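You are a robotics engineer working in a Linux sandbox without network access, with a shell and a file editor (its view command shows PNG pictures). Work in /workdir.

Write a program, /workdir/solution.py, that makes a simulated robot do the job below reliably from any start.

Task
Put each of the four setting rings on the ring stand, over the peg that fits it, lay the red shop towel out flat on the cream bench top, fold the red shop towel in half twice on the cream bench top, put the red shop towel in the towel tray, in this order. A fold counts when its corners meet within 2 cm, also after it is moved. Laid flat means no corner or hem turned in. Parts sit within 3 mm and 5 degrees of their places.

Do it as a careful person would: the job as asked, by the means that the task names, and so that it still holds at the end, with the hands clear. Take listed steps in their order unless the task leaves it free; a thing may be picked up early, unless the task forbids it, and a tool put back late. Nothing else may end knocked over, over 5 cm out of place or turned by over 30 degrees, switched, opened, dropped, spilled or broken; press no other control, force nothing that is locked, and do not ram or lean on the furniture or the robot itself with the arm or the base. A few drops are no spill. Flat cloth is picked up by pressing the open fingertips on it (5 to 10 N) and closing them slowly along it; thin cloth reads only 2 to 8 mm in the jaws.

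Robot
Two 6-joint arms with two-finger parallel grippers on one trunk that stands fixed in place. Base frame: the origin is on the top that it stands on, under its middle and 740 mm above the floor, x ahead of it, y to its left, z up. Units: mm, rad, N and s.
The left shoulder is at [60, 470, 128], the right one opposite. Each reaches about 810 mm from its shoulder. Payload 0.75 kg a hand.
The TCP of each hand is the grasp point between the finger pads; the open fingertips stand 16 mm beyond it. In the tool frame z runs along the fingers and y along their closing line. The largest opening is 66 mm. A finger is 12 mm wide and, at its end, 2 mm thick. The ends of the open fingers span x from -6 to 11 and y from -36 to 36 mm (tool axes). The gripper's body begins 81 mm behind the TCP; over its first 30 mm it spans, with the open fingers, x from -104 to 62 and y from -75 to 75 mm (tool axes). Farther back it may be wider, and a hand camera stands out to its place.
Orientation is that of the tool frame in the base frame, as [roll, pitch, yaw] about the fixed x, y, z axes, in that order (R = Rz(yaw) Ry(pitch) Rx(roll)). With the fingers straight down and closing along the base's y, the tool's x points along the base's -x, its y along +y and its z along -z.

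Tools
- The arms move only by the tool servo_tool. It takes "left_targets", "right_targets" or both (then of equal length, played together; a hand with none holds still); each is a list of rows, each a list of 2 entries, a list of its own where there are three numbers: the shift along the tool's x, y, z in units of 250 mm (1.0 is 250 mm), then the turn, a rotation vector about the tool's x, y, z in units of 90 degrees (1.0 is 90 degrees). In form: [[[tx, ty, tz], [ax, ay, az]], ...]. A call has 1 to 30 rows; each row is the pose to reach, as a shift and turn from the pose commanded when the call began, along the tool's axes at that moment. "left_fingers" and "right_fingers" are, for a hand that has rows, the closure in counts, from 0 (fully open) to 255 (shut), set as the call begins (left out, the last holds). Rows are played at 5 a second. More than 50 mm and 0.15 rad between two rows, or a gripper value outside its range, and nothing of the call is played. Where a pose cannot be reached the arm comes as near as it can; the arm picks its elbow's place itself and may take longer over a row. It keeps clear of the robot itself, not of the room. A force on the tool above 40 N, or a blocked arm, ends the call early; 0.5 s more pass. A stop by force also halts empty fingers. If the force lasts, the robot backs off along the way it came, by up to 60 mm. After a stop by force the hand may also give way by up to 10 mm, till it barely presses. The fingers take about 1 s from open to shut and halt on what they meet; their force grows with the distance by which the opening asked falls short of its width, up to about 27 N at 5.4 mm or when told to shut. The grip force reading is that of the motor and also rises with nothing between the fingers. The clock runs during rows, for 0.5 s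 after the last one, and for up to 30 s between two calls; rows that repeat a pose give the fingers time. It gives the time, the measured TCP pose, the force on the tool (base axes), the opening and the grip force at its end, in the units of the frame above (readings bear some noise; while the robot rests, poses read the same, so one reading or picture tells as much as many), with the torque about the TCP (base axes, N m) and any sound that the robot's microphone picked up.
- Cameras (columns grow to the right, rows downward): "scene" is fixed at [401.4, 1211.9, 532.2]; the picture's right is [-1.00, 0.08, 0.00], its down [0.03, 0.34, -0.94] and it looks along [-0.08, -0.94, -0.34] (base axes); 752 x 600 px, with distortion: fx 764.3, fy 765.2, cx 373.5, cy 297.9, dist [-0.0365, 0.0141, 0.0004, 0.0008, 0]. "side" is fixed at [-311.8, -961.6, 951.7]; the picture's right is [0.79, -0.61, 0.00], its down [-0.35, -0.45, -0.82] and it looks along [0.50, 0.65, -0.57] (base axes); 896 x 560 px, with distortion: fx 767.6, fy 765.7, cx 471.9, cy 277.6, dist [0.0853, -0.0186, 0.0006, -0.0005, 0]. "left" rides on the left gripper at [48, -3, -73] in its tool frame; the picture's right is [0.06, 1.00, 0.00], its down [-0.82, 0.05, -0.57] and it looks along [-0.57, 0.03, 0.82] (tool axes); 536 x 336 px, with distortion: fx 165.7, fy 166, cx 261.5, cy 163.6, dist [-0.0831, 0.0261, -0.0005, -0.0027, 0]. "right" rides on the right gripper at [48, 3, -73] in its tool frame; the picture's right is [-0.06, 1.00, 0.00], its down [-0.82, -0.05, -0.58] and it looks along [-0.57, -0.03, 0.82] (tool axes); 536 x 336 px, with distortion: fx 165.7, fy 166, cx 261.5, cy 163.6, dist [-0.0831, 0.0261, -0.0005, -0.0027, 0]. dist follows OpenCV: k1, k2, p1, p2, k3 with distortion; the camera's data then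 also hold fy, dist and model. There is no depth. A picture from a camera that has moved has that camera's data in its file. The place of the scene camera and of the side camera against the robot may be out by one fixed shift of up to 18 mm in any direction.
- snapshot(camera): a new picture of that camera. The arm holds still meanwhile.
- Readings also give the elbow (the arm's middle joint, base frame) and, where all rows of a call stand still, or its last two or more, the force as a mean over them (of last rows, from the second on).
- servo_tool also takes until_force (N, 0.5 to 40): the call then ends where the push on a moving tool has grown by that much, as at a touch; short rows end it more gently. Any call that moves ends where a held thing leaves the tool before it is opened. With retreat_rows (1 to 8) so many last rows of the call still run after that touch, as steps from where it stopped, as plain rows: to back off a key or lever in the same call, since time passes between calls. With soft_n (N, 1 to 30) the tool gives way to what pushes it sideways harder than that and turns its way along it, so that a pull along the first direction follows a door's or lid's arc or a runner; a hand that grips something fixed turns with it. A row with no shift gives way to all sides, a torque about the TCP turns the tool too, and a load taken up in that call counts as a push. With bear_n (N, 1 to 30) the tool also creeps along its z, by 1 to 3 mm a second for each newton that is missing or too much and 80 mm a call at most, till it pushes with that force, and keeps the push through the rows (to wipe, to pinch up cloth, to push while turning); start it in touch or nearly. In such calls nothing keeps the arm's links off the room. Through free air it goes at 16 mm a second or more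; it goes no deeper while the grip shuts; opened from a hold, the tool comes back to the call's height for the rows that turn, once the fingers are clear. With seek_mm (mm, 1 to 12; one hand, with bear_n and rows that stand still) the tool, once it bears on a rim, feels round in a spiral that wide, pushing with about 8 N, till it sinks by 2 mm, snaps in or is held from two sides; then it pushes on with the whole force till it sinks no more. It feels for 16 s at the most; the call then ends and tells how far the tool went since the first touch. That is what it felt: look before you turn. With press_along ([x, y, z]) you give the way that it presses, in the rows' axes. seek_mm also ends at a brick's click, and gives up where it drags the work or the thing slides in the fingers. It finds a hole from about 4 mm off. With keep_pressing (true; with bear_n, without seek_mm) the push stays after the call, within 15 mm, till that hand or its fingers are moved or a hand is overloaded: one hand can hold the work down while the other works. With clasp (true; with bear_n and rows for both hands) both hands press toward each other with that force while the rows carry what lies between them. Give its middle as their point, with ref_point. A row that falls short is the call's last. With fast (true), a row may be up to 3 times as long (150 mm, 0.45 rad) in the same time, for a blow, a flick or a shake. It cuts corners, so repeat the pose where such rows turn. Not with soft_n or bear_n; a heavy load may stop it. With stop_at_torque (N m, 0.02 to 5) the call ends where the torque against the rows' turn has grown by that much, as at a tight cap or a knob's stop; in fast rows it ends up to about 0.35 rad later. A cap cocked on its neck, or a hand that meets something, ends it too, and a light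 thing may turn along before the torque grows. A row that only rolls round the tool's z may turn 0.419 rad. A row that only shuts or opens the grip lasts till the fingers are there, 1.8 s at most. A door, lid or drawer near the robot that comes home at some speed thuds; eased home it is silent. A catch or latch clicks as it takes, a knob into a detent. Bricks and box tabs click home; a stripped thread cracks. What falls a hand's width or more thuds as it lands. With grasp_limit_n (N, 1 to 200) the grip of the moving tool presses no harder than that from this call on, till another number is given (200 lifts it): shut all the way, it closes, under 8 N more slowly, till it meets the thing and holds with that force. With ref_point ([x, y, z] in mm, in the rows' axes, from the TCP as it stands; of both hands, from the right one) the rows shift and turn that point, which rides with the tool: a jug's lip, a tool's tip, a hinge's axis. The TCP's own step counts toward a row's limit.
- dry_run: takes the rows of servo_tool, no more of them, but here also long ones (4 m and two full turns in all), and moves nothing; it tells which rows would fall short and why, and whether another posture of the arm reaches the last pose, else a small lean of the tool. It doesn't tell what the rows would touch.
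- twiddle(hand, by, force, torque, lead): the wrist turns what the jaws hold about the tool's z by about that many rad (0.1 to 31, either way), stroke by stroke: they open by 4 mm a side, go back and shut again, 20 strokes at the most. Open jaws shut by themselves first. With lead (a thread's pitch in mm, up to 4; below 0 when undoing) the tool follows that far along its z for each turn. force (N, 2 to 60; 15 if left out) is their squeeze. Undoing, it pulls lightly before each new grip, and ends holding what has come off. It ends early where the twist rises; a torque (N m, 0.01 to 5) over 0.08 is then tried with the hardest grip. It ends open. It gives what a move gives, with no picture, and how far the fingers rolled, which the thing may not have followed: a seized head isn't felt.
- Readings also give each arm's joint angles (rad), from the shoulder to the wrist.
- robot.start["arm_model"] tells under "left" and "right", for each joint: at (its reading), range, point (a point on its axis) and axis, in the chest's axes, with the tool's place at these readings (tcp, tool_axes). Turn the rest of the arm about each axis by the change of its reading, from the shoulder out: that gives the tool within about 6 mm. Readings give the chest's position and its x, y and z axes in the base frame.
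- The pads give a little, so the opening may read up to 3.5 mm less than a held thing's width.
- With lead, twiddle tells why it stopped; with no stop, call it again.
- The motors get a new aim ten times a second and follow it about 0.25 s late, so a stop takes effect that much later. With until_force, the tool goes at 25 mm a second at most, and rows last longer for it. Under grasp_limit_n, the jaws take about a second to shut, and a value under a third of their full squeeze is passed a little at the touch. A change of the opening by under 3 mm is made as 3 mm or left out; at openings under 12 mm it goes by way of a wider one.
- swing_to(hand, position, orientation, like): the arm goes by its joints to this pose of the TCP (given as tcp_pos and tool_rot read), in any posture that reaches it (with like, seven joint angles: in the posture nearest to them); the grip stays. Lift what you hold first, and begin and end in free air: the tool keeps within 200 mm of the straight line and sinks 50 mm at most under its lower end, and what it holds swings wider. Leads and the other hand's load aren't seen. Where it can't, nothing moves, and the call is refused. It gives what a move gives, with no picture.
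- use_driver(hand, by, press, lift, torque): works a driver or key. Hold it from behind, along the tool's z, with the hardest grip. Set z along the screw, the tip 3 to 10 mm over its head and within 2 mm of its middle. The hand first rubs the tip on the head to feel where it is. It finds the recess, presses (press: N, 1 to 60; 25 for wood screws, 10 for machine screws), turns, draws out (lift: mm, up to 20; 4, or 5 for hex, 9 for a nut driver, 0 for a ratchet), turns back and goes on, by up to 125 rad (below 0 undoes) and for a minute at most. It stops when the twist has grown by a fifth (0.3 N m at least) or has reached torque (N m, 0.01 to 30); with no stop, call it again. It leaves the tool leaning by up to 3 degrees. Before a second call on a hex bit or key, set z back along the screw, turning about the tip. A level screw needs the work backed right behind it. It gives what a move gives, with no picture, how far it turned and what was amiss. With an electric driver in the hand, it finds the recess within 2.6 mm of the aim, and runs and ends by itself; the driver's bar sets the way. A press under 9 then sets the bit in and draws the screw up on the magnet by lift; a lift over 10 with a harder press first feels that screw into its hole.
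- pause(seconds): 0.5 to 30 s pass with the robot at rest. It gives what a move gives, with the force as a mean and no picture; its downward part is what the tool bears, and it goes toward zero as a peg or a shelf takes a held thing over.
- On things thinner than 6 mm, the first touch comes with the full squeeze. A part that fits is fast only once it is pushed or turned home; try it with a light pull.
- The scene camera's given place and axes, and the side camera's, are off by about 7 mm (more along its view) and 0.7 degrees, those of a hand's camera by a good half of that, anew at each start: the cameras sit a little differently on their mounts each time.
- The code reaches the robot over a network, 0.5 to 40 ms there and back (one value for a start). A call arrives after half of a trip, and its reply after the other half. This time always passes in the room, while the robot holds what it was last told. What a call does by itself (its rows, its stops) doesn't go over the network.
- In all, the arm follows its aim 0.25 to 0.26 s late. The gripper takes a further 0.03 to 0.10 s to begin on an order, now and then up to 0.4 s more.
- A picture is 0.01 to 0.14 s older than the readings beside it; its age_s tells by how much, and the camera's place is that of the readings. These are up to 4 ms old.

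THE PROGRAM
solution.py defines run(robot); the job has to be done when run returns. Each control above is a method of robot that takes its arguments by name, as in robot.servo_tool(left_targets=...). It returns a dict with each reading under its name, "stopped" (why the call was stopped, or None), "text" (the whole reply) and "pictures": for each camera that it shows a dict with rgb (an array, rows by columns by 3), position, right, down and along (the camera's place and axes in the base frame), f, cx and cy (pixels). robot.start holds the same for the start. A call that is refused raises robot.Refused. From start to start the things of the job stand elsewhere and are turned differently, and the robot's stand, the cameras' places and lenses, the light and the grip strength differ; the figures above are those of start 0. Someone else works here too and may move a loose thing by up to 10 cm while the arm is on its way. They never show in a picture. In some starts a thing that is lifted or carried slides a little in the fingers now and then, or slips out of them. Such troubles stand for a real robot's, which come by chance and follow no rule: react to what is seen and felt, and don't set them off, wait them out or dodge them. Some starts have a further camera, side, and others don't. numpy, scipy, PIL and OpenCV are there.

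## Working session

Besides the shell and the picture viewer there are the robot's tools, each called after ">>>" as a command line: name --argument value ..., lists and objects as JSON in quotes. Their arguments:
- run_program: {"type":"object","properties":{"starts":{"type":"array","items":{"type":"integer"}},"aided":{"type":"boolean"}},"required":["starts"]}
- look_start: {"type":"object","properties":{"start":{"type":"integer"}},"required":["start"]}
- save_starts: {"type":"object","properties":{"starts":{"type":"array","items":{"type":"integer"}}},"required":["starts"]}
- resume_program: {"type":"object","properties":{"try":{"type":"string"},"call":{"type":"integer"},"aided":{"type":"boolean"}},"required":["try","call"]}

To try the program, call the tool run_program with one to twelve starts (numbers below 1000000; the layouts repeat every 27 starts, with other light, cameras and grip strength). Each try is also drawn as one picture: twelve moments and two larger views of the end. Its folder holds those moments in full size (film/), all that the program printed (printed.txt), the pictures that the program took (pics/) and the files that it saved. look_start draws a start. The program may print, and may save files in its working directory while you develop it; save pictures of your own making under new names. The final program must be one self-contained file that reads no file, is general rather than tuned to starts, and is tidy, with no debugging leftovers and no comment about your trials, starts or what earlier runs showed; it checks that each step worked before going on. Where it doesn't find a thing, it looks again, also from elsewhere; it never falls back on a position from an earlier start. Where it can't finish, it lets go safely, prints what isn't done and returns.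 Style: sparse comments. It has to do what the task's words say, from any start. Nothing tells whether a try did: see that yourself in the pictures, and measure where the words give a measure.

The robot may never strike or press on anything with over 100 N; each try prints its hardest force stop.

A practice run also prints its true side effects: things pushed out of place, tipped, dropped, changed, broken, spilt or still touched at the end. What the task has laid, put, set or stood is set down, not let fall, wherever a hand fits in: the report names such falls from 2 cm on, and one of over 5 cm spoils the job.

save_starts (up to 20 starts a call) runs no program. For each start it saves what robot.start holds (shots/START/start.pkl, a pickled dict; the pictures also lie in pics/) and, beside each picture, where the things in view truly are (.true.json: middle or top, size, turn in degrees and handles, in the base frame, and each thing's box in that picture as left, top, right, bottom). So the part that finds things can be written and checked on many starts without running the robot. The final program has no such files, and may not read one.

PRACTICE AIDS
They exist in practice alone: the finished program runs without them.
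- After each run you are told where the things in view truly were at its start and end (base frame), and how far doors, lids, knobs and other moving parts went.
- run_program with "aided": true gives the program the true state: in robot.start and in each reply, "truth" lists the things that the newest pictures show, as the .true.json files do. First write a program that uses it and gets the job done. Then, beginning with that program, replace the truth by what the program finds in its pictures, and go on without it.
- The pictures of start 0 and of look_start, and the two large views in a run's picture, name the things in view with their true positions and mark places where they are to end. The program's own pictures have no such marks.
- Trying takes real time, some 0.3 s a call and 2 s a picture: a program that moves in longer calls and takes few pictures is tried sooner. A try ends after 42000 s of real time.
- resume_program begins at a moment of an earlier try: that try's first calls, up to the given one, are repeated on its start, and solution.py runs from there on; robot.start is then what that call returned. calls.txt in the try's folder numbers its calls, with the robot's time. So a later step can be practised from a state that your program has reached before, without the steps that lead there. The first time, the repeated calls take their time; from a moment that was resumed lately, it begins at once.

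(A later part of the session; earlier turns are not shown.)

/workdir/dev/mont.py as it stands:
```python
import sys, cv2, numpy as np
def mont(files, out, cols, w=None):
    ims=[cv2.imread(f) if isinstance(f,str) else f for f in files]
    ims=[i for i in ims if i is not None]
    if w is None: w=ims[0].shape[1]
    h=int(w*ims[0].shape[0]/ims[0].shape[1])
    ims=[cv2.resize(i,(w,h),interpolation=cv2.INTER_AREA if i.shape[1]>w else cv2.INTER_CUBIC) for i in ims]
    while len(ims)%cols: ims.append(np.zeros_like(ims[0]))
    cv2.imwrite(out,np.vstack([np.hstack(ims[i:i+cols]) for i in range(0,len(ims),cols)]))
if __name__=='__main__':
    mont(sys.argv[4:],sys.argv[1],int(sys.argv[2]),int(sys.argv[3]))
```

View /tmp/m1.png

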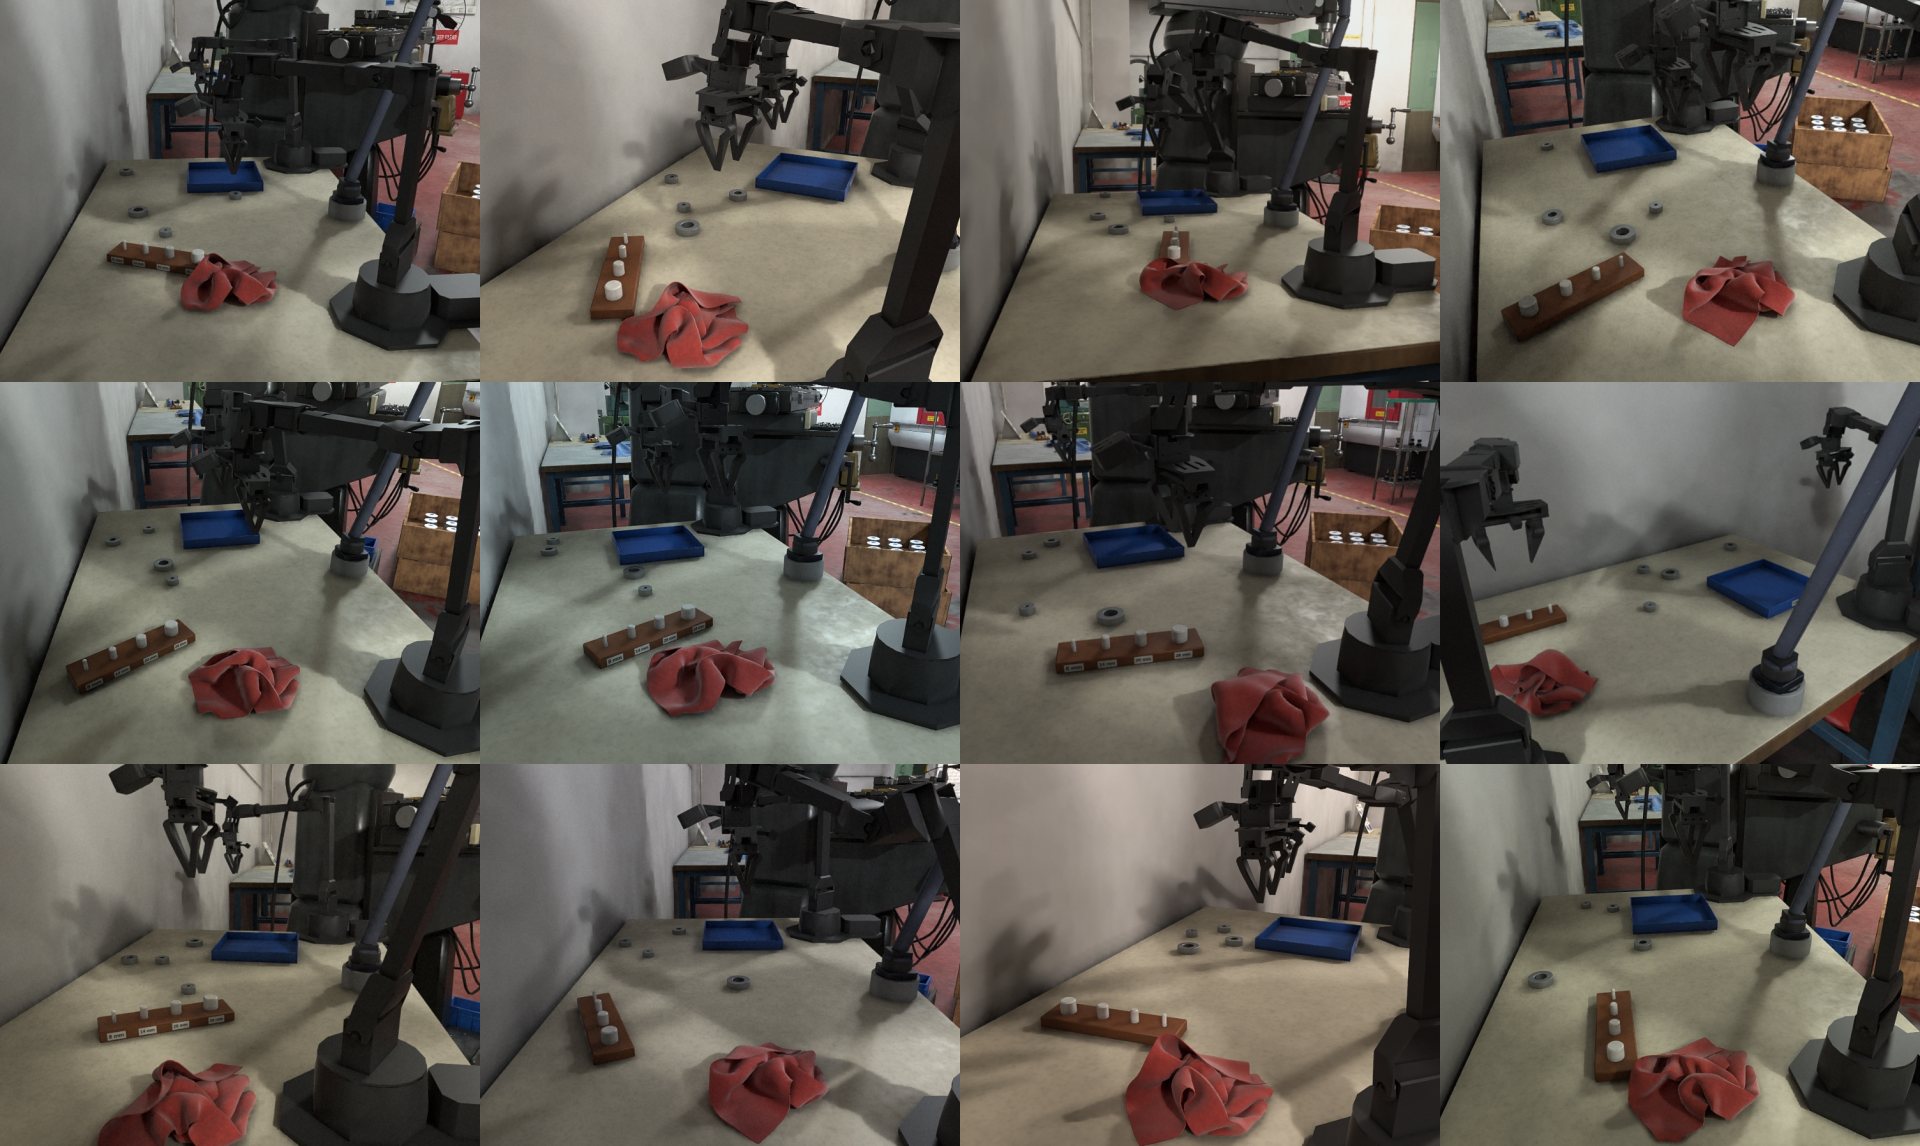

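View /tmp/m2.png

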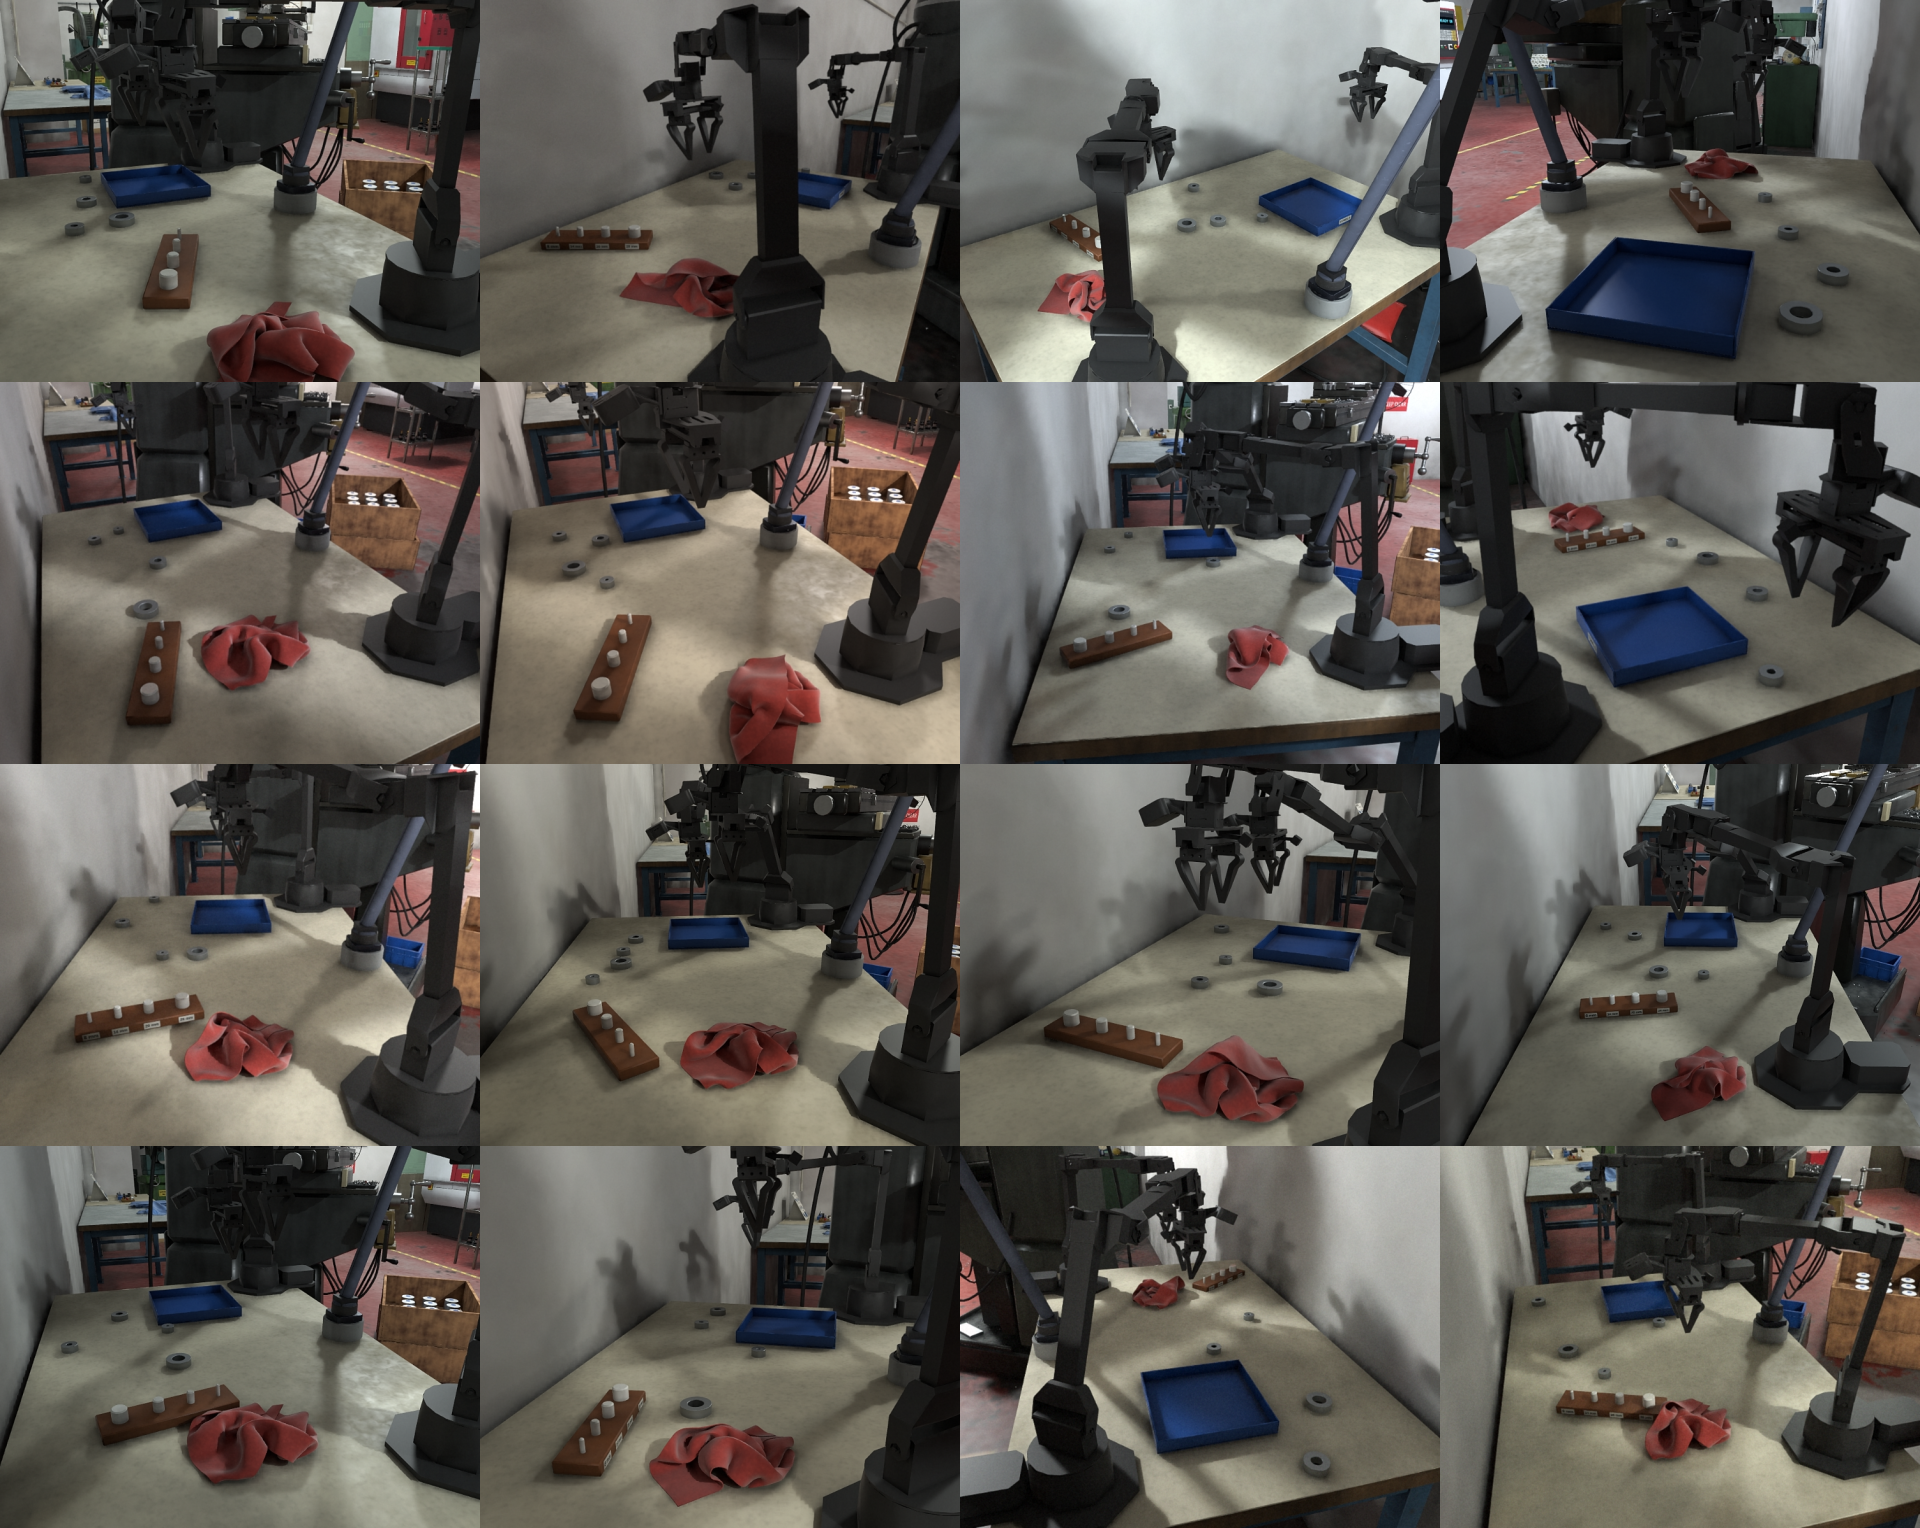

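```bash
cd /workdir; python3 dev/mont.py /tmp/m1.png 4 480 $(for i in $(seq 0 19); do echo shots/$i/pics/000_side.png; done)
python3 dev/mont.py /tmp/m2.png 4 480 $(for i in $(seq 0 19); do echo shots/$i/pics/000_left.png; done)
python3 - <<'E'
import pickle, json, numpy as np
from scipy.spatial.transform import Rotation as Ro
for s in range(0,40):
    d=pickle.load(open(f'shots/{s}/start.pkl','rb'))
    P=d['pictures']
    o=''
    for h in ('left','right'):
        R=Ro.from_euler('xyz',d[h+'_tool_rot']).as_matrix()
        o+=' %s %s %s f%.0f %s'%(h,np.round(R.T@(P[h]['position']-d[h+'_tcp_pos'])),np.round(R.T@P[h]['along'],2),P[h]['f'],P[h]['rgb'].shape[:2])
    print(s,o,P['scene']['rgb'].shape[:2],P['side']['rgb'].shape[:2],np.round(P['side']['position']),np.round(d['left_tcp_pos']),np.round(d['right_tcp_pos']),d['chest position'], d['arm_model']['left']['point'][0])
E
```

```text
0  left [ 48.  -2. -73.] [-0.58  0.03  0.82] f166 (336, 536) right [ 49.   4. -74.] [-0.58 -0.03  0.82] f166 (336, 536) (600, 752) (560, 896) [-312. -962.  952.] [338. 247. 230.] [ 377. -650.  224.] [0.1, 0.1, 128.2] [60.0, 470.0, -48.0]
1  left [ 48.  -2. -73.] [-0.58  0.03  0.82] f166 (336, 536) right [ 48.   3. -74.] [-0.57 -0.03  0.82] f166 (336, 536) (600, 752) (560, 896) [ 606. -899. 1074.] [322. 268. 251.] [348. -70. 228.] [0.0, -0.1, 127.9] [60.0, 470.0, -48.0]
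2  left [ 49.  -2. -73.] [-0.57  0.03  0.82] f166 (336, 536) right [ 49.   4. -74.] [-0.57 -0.04  0.82] f166 (336, 536) (600, 752) (560, 896) [ 376. 1232. 1422.] [273. 227. 322.] [353. -39. 228.] [0.2, 0.0, 127.9] [60.0, 470.0, -48.0]
3  left [ 48.  -2. -73.] [-0.57  0.03  0.82] f166 (336, 536) right [ 49.   3. -74.] [-0.57 -0.04  0.82] f166 (336, 536) (600, 752) (560, 896) [ 188. -510.  946.] [304. 288. 334.] [290. -18. 228.] [0.0, 0.1, 127.9] [60.0, 470.0, -48.0]
4  left [ 48.  -2. -73.] [-0.57  0.03  0.82] f166 (336, 536) right [ 48.   4. -74.] [-0.57 -0.03  0.82] f166 (336, 536) (600, 752) (560, 896) [-425.  795.  831.] [312. 169. 230.] [343. -88. 229.] [-0.0, 0.0, 127.9] [60.0, 470.0, -48.0]
5  left [ 48.  -1. -73.] [-0.57  0.03  0.82] f166 (336, 536) right [ 49.   3. -74.] [-0.57 -0.03  0.82] f166 (336, 536) (600, 752) (560, 896) [ 526.  889. 1156.] [289. 205. 282.] [ 339. -104.  229.] [-0.1, -0.1, 128.2] [60.0, 470.0, -48.0]
6  left [ 48.  -2. -73.] [-0.57  0.04  0.82] f166 (336, 536) right [ 48.   4. -74.] [-0.57 -0.03  0.82] f166 (336, 536) (600, 752) (560, 896) [ 514. -804.  827.] [341. 331. 231.] [ 392. -619.  216.] [0.0, -0.2, 128.2] [60.0, 470.0, -48.0]
7  left [ 48.  -2. -73.] [-0.57  0.03  0.82] f166 (336, 536) right [ 48.   3. -74.] [-0.57 -0.04  0.82] f166 (336, 536) (600, 752) (560, 896) [  399. -1243.   930.] [389. 330. 230.] [ 374. -657.  258.] [-0.1, 0.0, 128.1] [60.0, 470.0, -48.0]
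8  left [ 48.  -2. -73.] [-0.58  0.03  0.82] f166 (336, 536) right [ 49.   3. -74.] [-0.58 -0.03  0.82] f166 (336, 536) (600, 752) (560, 896) [ 285. -786.  870.] [298. 335. 293.] [ 395. -613.  216.] [0.2, 0.1, 128.1] [60.0, 470.0, -48.0]
9  left [ 48.  -2. -72.] [-0.57  0.03  0.82] f166 (336, 536) right [ 48.   3. -74.] [-0.57 -0.03  0.82] f166 (336, 536) (600, 752) (560, 896) [ 622. -830.  945.] [342.  94. 265.] [ 316. -730.  222.] [0.1, -0.1, 128.1] [60.0, 470.0, -48.0]
10  left [ 48.  -2. -73.] [-0.57  0.04  0.82] f166 (336, 536) right [ 48.   3. -74.] [-0.57 -0.03  0.82] f166 (336, 536) (600, 752) (560, 896) [206. 580. 917.] [313. 167. 230.] [345. -81. 228.] [0.0, -0.1, 128.0] [60.0, 470.0, -48.0]
11  left [ 48.  -2. -73.] [-0.57  0.03  0.82] f166 (336, 536) right [ 48.   4. -74.] [-0.57 -0.04  0.82] f166 (336, 536) (600, 752) (560, 896) [ 402. -783.  891.] [291. 202. 305.] [ 390. -628.  250.] [0.0, 0.0, 127.8] [60.0, 470.0, -48.0]
12  left [ 49.  -2. -73.] [-0.57  0.03  0.82] f166 (336, 536) right [ 48.   3. -74.] [-0.57 -0.03  0.82] f166 (336, 536) (600, 752) (560, 896) [ 131. -590.  883.] [353. 275. 231.] [352. -42. 228.] [-0.0, -0.0, 127.7] [60.0, 470.0, -48.0]
13  left [ 48.  -2. -72.] [-0.57  0.04  0.82] f166 (336, 536) right [ 48.   3. -74.] [-0.57 -0.03  0.82] f166 (336, 536) (600, 752) (560, 896) [ -439. -1017.   864.] [364. 206. 230.] [ 346. -696.  216.] [0.1, 0.1, 127.8] [60.0, 470.0, -48.0]
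14  left [ 48.  -2. -73.] [-0.57  0.03  0.82] f166 (336, 536) right [ 48.   3. -74.] [-0.57 -0.03  0.82] f166 (336, 536) (600, 752) (560, 896) [ 144. -684.  933.] [341. 243. 252.] [ 389. -626.  220.] [-0.0, 0.1, 127.9] [60.0, 470.0, -48.0]
15  left [ 48.  -2. -73.] [-0.57  0.03  0.82] f166 (336, 536) right [ 49.   3. -74.] [-0.57 -0.04  0.82] f166 (336, 536) (600, 752) (560, 896) [ 459. -751. 1194.] [380. 285. 230.] [284. -62. 265.] [-0.1, -0.2, 127.9] [60.0, 470.0, -48.0]
16  left [ 47.  -2. -71.] [-0.57  0.04  0.82] f166 (336, 536) right [ 49.   3. -74.] [-0.57 -0.03  0.82] f166 (336, 536) (600, 752) (560, 896) [ 575. -649. 1045.] [273. 226. 332.] [ 383. -641.  246.] [0.1, 0.1, 128.0] [60.0, 470.0, -48.0]
17  left [ 49.  -2. -73.] [-0.57  0.03  0.82] f166 (336, 536) right [ 49.   3. -74.] [-0.57 -0.03  0.82] f166 (336, 536) (600, 752) (560, 896) [  39. -633.  963.] [350. 354. 306.] [ 398. -608.  218.] [0.0, -0.1, 128.0] [60.0, 470.0, -48.0]
18  left [ 48.  -2. -73.] [-0.57  0.03  0.82] f166 (336, 536) right [ 48.   3. -74.] [-0.57 -0.03  0.82] f166 (336, 536) (600, 752) (560, 896) [ 357. -821. 1257.] [358. 217. 230.] [352. -36. 228.] [-0.1, -0.1, 127.9] [60.0, 470.0, -48.0]
19  left [ 49.  -2. -73.] [-0.57  0.03  0.82] f166 (336, 536) right [ 48.   3. -74.] [-0.58 -0.03  0.82] f166 (336, 536) (600, 752) (560, 896) [590. 718. 729.] [355. 222. 231.] [ 370. -662.  218.] [0.0, 0.1, 127.9] [60.0, 470.0, -48.0]
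20  left [ 48.  -2. -73.] [-0.57  0.03  0.82] f166 (336, 536) right [ 49.   3. -74.] [-0.57 -0.04  0.82] f166 (336, 536) (600, 752) (560, 896) [  399. -1132.  1109.] [308. 177. 296.] [ 361. -676.  215.] [-0.1, 0.1, 128.1] [60.0, 470.0, -48.0]
21  left [ 49.  -2. -73.] [-0.57  0.03  0.82] f166 (336, 536) right [ 49.   3. -74.] [-0.57 -0.03  0.82] f166 (336, 536) (600, 752) (560, 896) [  73. 1101. 1443.] [303. 185. 283.] [349. -65. 228.] [0.1, -0.3, 127.9] [60.0, 470.0, -48.0]
22  left [ 48.  -2. -73.] [-0.57  0.03  0.82] f166 (336, 536) right [ 49.   3. -74.] [-0.57 -0.03  0.82] f166 (336, 536) (600, 752) (560, 896) [ -77. -648. 1219.] [360. 259. 260.] [352. -40. 228.] [0.1, -0.2, 128.0] [60.0, 470.0, -48.0]
23  left [ 48.  -2. -73.] [-0.57  0.03  0.82] f166 (336, 536) right [ 48.   3. -74.] [-0.57 -0.03  0.82] f166 (336, 536) (600, 752) (560, 896) [ 344. 1196. 1444.] [330. 258. 282.] [353. -37. 229.] [0.0, 0.2, 128.0] [60.0, 470.0, -48.0]
24  left [ 48.  -2. -73.] [-0.57  0.03  0.82] f166 (336, 536) right [ 48.   3. -74.] [-0.57 -0.04  0.82] f166 (336, 536) (600, 752) (560, 896) [ 534. -582.  896.] [286. 209. 310.] [288. -27. 229.] [-0.1, -0.1, 127.8] [60.0, 470.0, -48.0]
25  left [ 49.  -2. -73.] [-0.57  0.04  0.82] f166 (336, 536) right [ 49.   3. -74.] [-0.57 -0.03  0.82] f166 (336, 536) (600, 752) (560, 896) [570. 633. 848.] [278. 222. 322.] [ 396. -470.  204.] [0.2, -0.0, 128.1] [60.0, 470.0, -48.0]
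26  left [ 48.  -2. -72.] [-0.57  0.03  0.82] f166 (336, 536) right [ 49.   3. -74.] [-0.57 -0.04  0.82] f166 (336, 536) (600, 752) (560, 896) [554. 758. 865.] [346. 235. 230.] [341. -96. 229.] [0.1, -0.1, 128.0] [60.0, 470.0, -48.0]
27  left [ 49.  -2. -73.] [-0.57  0.04  0.82] f166 (336, 536) right [ 49.   3. -74.] [-0.57 -0.03  0.82] f166 (336, 536) (600, 752) (560, 896) [ 539. -799.  871.] [339. 293. 231.] [ 376. -650.  215.] [0.0, -0.2, 128.0] [60.0, 470.0, -48.0]
28  left [ 49.  -2. -73.] [-0.57  0.03  0.82] f166 (336, 536) right [ 48.   3. -74.] [-0.57 -0.03  0.82] f166 (336, 536) (600, 752) (560, 896) [ 590. -617.  856.] [368. 346. 271.] [347. -71. 228.] [0.1, 0.2, 128.0] [60.0, 470.0, -48.0]
29  left [ 49.  -2. -73.] [-0.58  0.03  0.82] f166 (336, 536) right [ 49.   4. -74.] [-0.57 -0.03  0.82] f166 (336, 536) (600, 752) (560, 896) [  480. -1202.   907.] [318. 273. 287.] [ 389. -625.  214.] [0.0, -0.1, 127.8] [60.0, 470.0, -48.0]
30  left [ 48.  -2. -73.] [-0.57  0.03  0.82] f166 (336, 536) right [ 49.   3. -74.] [-0.57 -0.04  0.82] f166 (336, 536) (600, 752) (560, 896) [ 526. -864.  787.] [349. 230. 256.] [ 384. -636.  216.] [-0.2, -0.0, 128.2] [60.0, 470.0, -48.0]
31  left [ 49.  -2. -73.] [-0.57  0.03  0.82] f166 (336, 536) right [ 49.   3. -74.] [-0.57 -0.04  0.82] f166 (336, 536) (600, 752) (560, 896) [ 356. -750.  965.] [289. 206. 279.] [ 368. -664.  222.] [-0.0, -0.0, 128.0] [60.0, 470.0, -48.0]
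32  left [ 48.  -2. -73.] [-0.57  0.04  0.82] f166 (336, 536) right [ 48.   4. -74.] [-0.57 -0.03  0.82] f166 (336, 536) (600, 752) (560, 896) [-105. -586.  971.] [301. 187. 299.] [ 360. -679.  264.] [0.0, 0.0, 128.0] [60.0, 470.0, -48.0]
33  left [ 48.  -2. -73.] [-0.58  0.03  0.82] f166 (336, 536) right [ 48.   3. -74.] [-0.57 -0.03  0.82] f166 (336, 536) (600, 752) (560, 896) [ 562. -635.  970.] [348. 328. 296.] [ 393. -619.  244.] [0.1, 0.3, 128.1] [60.0, 470.0, -48.0]
34  left [ 48.  -2. -73.] [-0.57  0.04  0.82] f166 (336, 536) right [ 48.   4. -74.] [-0.57 -0.04  0.82] f166 (336, 536) (600, 752) (560, 896) [ 618. -880.  784.] [290. 205. 292.] [ 374. -657.  248.] [-0.0, 0.1, 127.8] [60.0, 470.0, -48.0]
35  left [ 49.  -2. -73.] [-0.57  0.03  0.82] f166 (336, 536) right [ 49.   4. -74.] [-0.57 -0.04  0.82] f166 (336, 536) (600, 752) (560, 896) [ 472. -475.  946.] [286. 307. 358.] [352. -47. 228.] [0.1, 0.2, 128.1] [60.0, 470.0, -48.0]
36  left [ 48.  -2. -73.] [-0.57  0.04  0.82] f166 (336, 536) right [ 49.   4. -74.] [-0.57 -0.03  0.82] f166 (336, 536) (600, 752) (560, 896) [ 212. -851.  943.] [335. 116. 229.] [ 316. -730.  223.] [-0.1, -0.1, 128.0] [60.0, 470.0, -48.0]
37  left [ 48.  -2. -73.] [-0.57  0.03  0.82] f166 (336, 536) right [ 49.   3. -74.] [-0.57 -0.03  0.82] f166 (336, 536) (600, 752) (560, 896) [ 503. -961.  698.] [299. 190. 253.] [ 368. -668.  268.] [0.3, -0.1, 128.1] [60.0, 470.0, -48.0]
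38  left [ 48.  -2. -73.] [-0.57  0.03  0.82] f166 (336, 536) right [ 49.   3. -74.] [-0.57 -0.03  0.82] f166 (336, 536) (600, 752) (560, 896) [ -261. -1243.  1123.] [335. 300. 231.] [349. -62. 228.] [0.1, -0.0, 128.0] [60.0, 470.0, -48.0]
39  left [ 47.  -2. -71.] [-0.57  0.03  0.82] f166 (336, 536) right [ 48.   3. -74.] [-0.57 -0.04  0.82] f166 (336, 536) (600, 752) (560, 896) [  300. -1074.  1470.] [273. 226. 324.] [290. -17. 228.] [-0.2, 0.1, 128.0] [60.0, 470.0, -48.0]
```

View /tmp/m1.png

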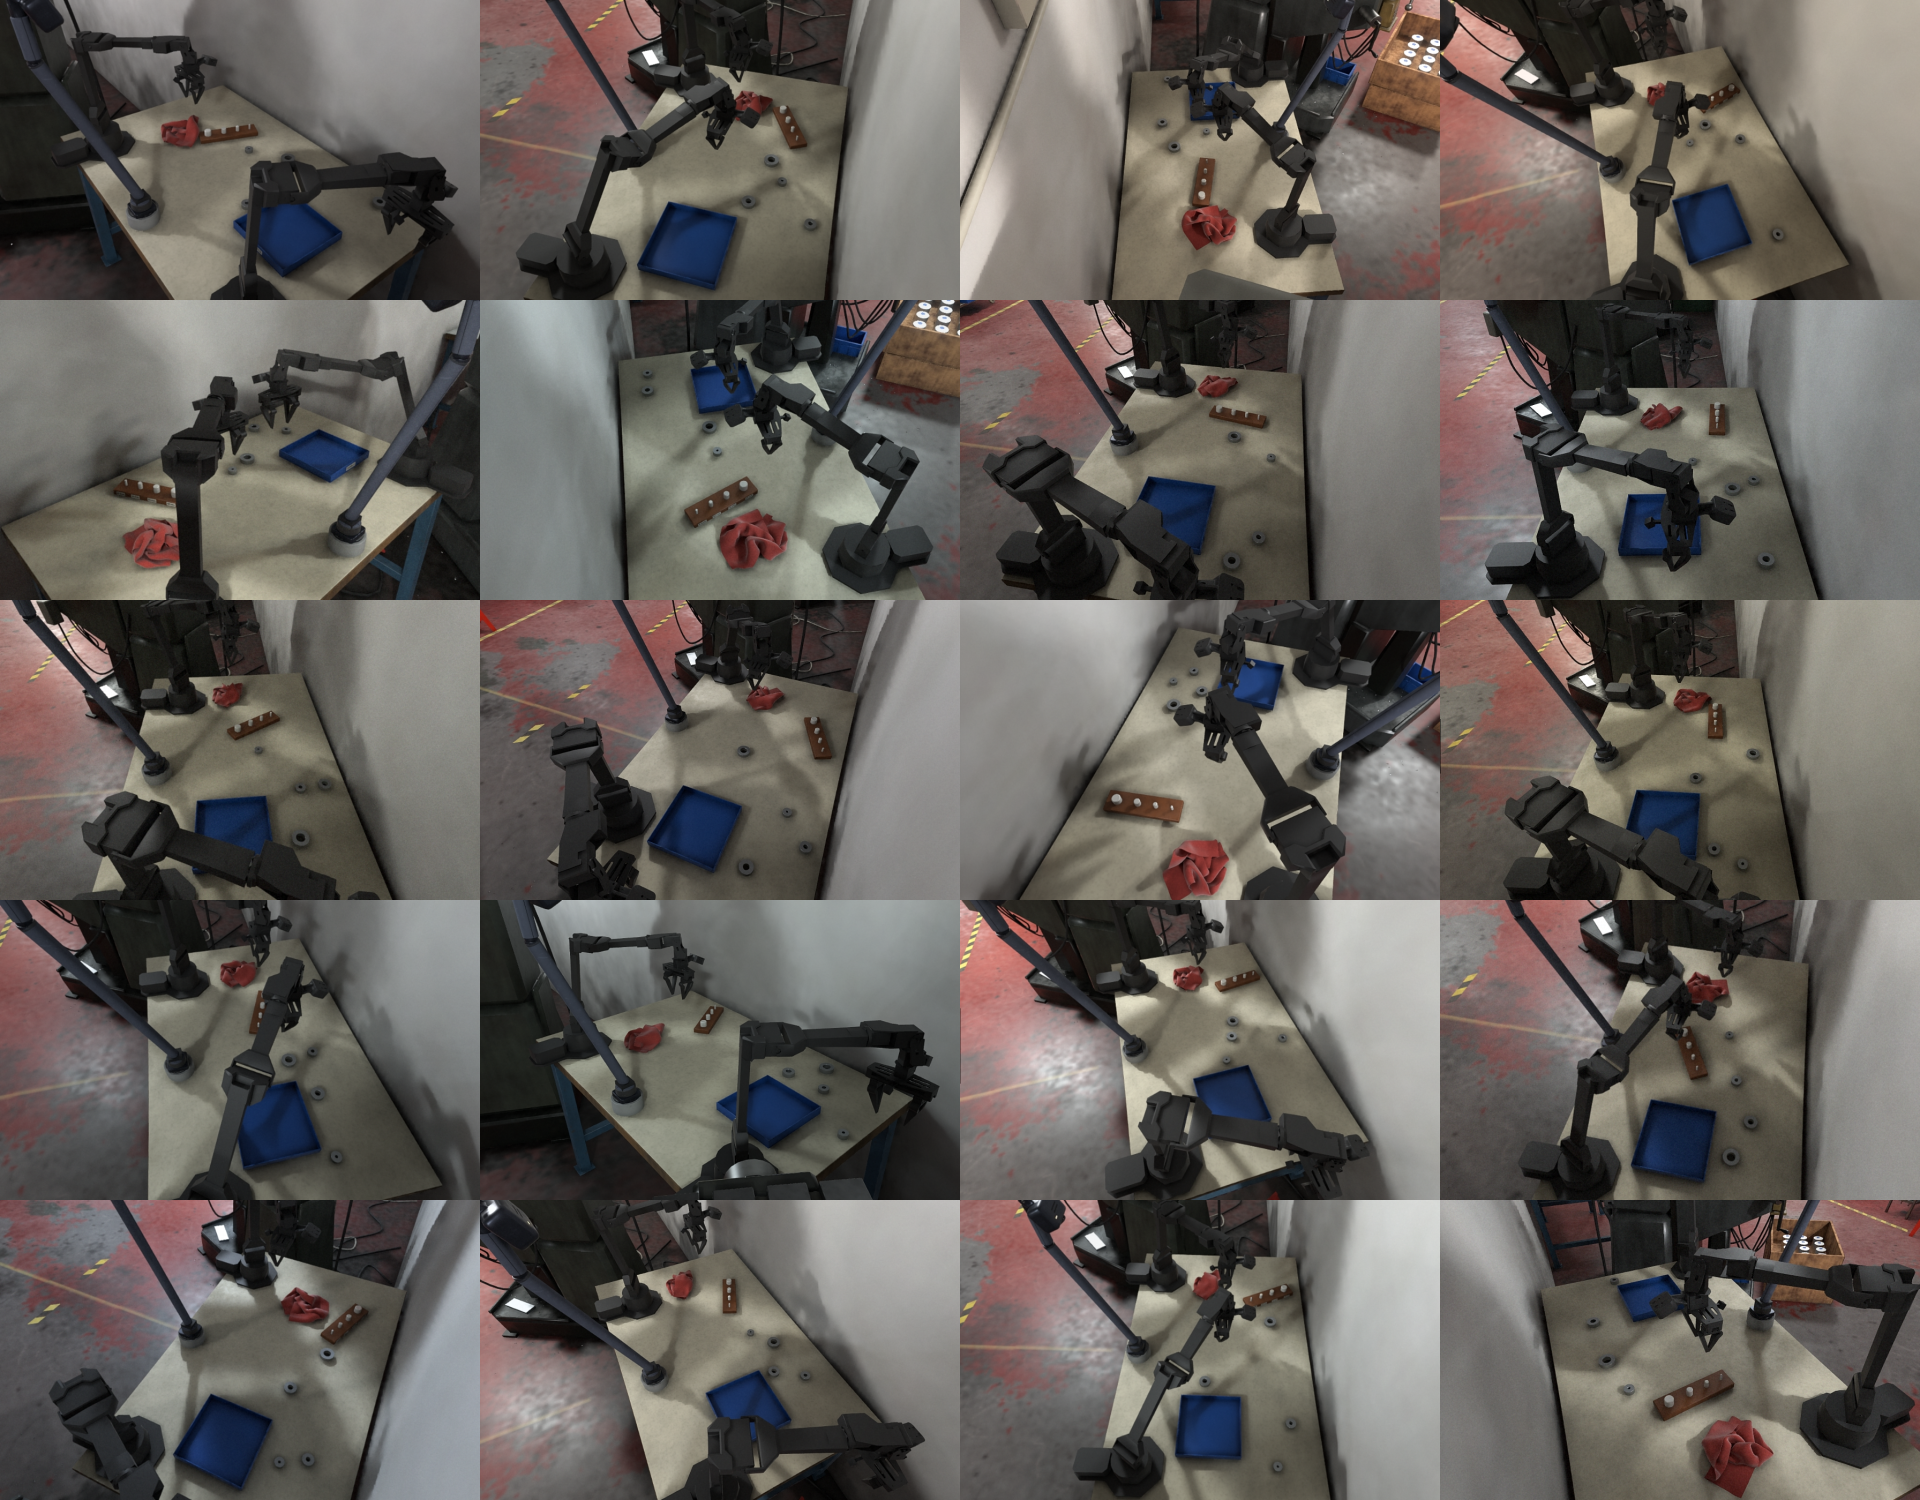

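View /tmp/m2.png

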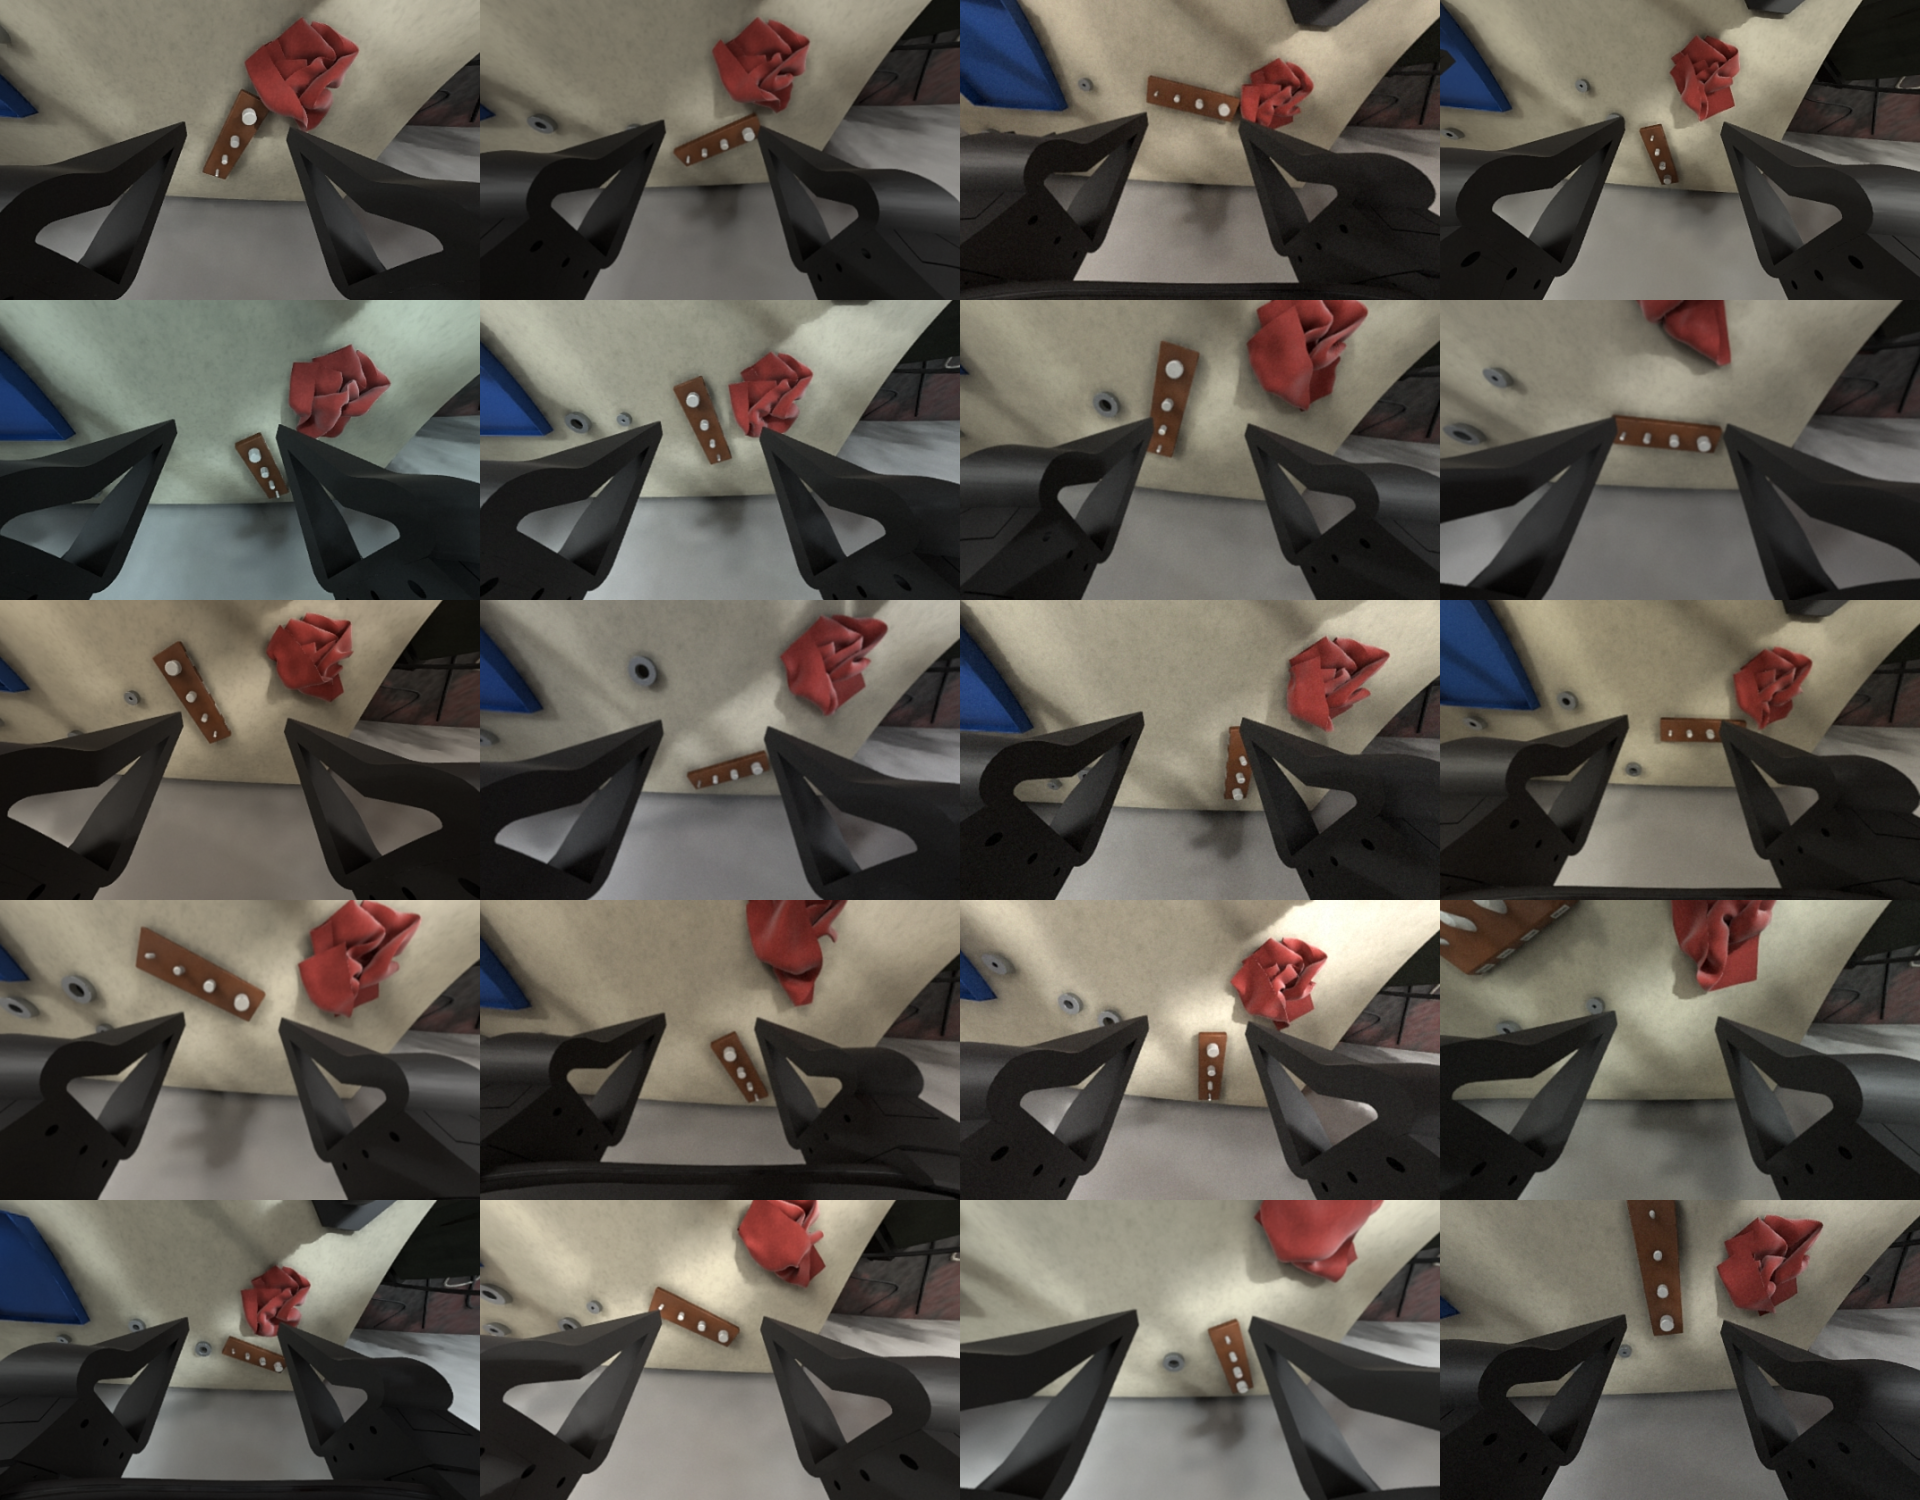

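```bash
cd /workdir; python3 - <<'E'
import pickle, numpy as np
for s in range(0,12):
    P=pickle.load(open(f'shots/{s}/start.pkl','rb'))['pictures']
    print(s,[(c,P[c]['f'],P[c]['cx'],P[c]['cy'],P[c]['dist'].tolist(),P[c]['model']) for c in ('left','scene')])
E
cat > solution.py <<'E'
import numpy as np, pickle, time, os, sys
from scipy.spatial.transform import Rotation as Ro
def run(robot):
    print(os.getcwd(), os.listdir('.'), sys.version, os.cpu_count(), os.path.exists('/workdir/dev'))
    print([a for a in dir(robot) if not a.startswith('_')])
    s=robot.start
    print(s.keys()); print(s.get('truth'))
    t=time.time()
    r=robot.servo_tool(left_targets=[[[0,0,0],[0,0,0]]])
    print(time.time()-t, r['text'], r.keys(), list(r['pictures']))
    t=time.time()
    r=robot.servo_tool(left_targets=[[[0,0,0.1*k],[0,0,0]] for k in range(1,4)])
    print(time.time()-t, r['text'], list(r['pictures']))
    t=time.time()
    r=robot.snapshot(camera='left')
    print(time.time()-t, r['text'], r.keys(), list(r['pictures']))
    t=time.time()
    r=robot.snapshot(camera='scene')
    print(time.time()-t, list(r['pictures']))
    t=time.time()
    r=robot.pause(seconds=5)
    print(time.time()-t, r['text'], list(r['pictures']))
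    t=time.time()
    r=robot.dry_run(left_targets=[[[-2,0,0],[0,0,0]]])
    print(time.time()-t, r)
    t=time.time()
    r=robot.servo_tool(left_targets=[[[0,0,-0.01*k],[0,0,0]] for k in range(1,31)],left_fingers=128)
    print(time.time()-t, r['text'], list(r['pictures']))
    t=time.time()
    r=robot.swing_to(hand='left',position=[300,100,200],orientation=[np.pi,0,np.pi/2])
    print(time.time()-t, r['text'], list(r['pictures']))
E
```

```text
0 [('left', 165.7, 261.5, 163.6, [-0.0831, 0.0261, -0.0005, -0.0027, 0.0], 'radial'), ('scene', 764.3, 373.5, 297.9, [-0.0365, 0.0141, 0.0004, 0.0008, 0.0], 'radial')]
1 [('left', 165.7, 261.5, 163.6, [-0.0831, 0.0261, -0.0005, -0.0027, 0.0], 'radial'), ('scene', 705.0, 373.5, 297.9, [-0.0365, 0.0141, 0.0004, 0.0008, 0.0], 'radial')]
2 [('left', 165.7, 261.5, 163.6, [-0.0831, 0.0261, -0.0005, -0.0027, 0.0], 'radial'), ('scene', 764.3, 373.5, 297.9, [-0.0365, 0.0141, 0.0004, 0.0008, 0.0], 'radial')]
3 [('left', 165.7, 261.5, 163.6, [-0.0831, 0.0261, -0.0005, -0.0027, 0.0], 'radial'), ('scene', 660.3, 373.5, 297.9, [-0.0365, 0.0141, 0.0004, 0.0008, 0.0], 'radial')]
4 [('left', 165.7, 261.5, 163.6, [-0.0831, 0.0261, -0.0005, -0.0027, 0.0], 'radial'), ('scene', 618.8, 373.5, 297.9, [-0.0365, 0.0141, 0.0004, 0.0008, 0.0], 'radial')]
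5 [('left', 165.7, 261.5, 163.6, [-0.0831, 0.0261, -0.0005, -0.0027, 0.0], 'radial'), ('scene', 693.4, 373.5, 297.9, [-0.0365, 0.0141, 0.0004, 0.0008, 0.0], 'radial')]
6 [('left', 165.7, 261.5, 163.6, [-0.0831, 0.0261, -0.0005, -0.0027, 0.0], 'radial'), ('scene', 692.1, 373.5, 297.9, [-0.0365, 0.0141, 0.0004, 0.0008, 0.0], 'radial')]
7 [('left', 165.7, 261.5, 163.6, [-0.0831, 0.0261, -0.0005, -0.0027, 0.0], 'radial'), ('scene', 650.1, 373.5, 297.9, [-0.0365, 0.0141, 0.0004, 0.0008, 0.0], 'radial')]
8 [('left', 165.7, 261.5, 163.6, [-0.0831, 0.0261, -0.0005, -0.0027, 0.0], 'radial'), ('scene', 649.7, 373.5, 297.9, [-0.0365, 0.0141, 0.0004, 0.0008, 0.0], 'radial')]
9 [('left', 165.7, 261.5, 163.6, [-0.0831, 0.0261, -0.0005, -0.0027, 0.0], 'radial'), ('scene', 649.6, 373.5, 297.9, [-0.0365, 0.0141, 0.0004, 0.0008, 0.0], 'radial')]
10 [('left', 165.7, 261.5, 163.6, [-0.0831, 0.0261, -0.0005, -0.0027, 0.0], 'radial'), ('scene', 747.2, 373.5, 297.9, [-0.0365, 0.0141, 0.0004, 0.0008, 0.0], 'radial')]
11 [('left', 165.7, 261.5, 163.6, [-0.0831, 0.0261, -0.0005, -0.0027, 0.0], 'radial'), ('scene', 674.1, 373.5, 297.9, [-0.0365, 0.0141, 0.0004, 0.0008, 0.0], 'radial')]
```

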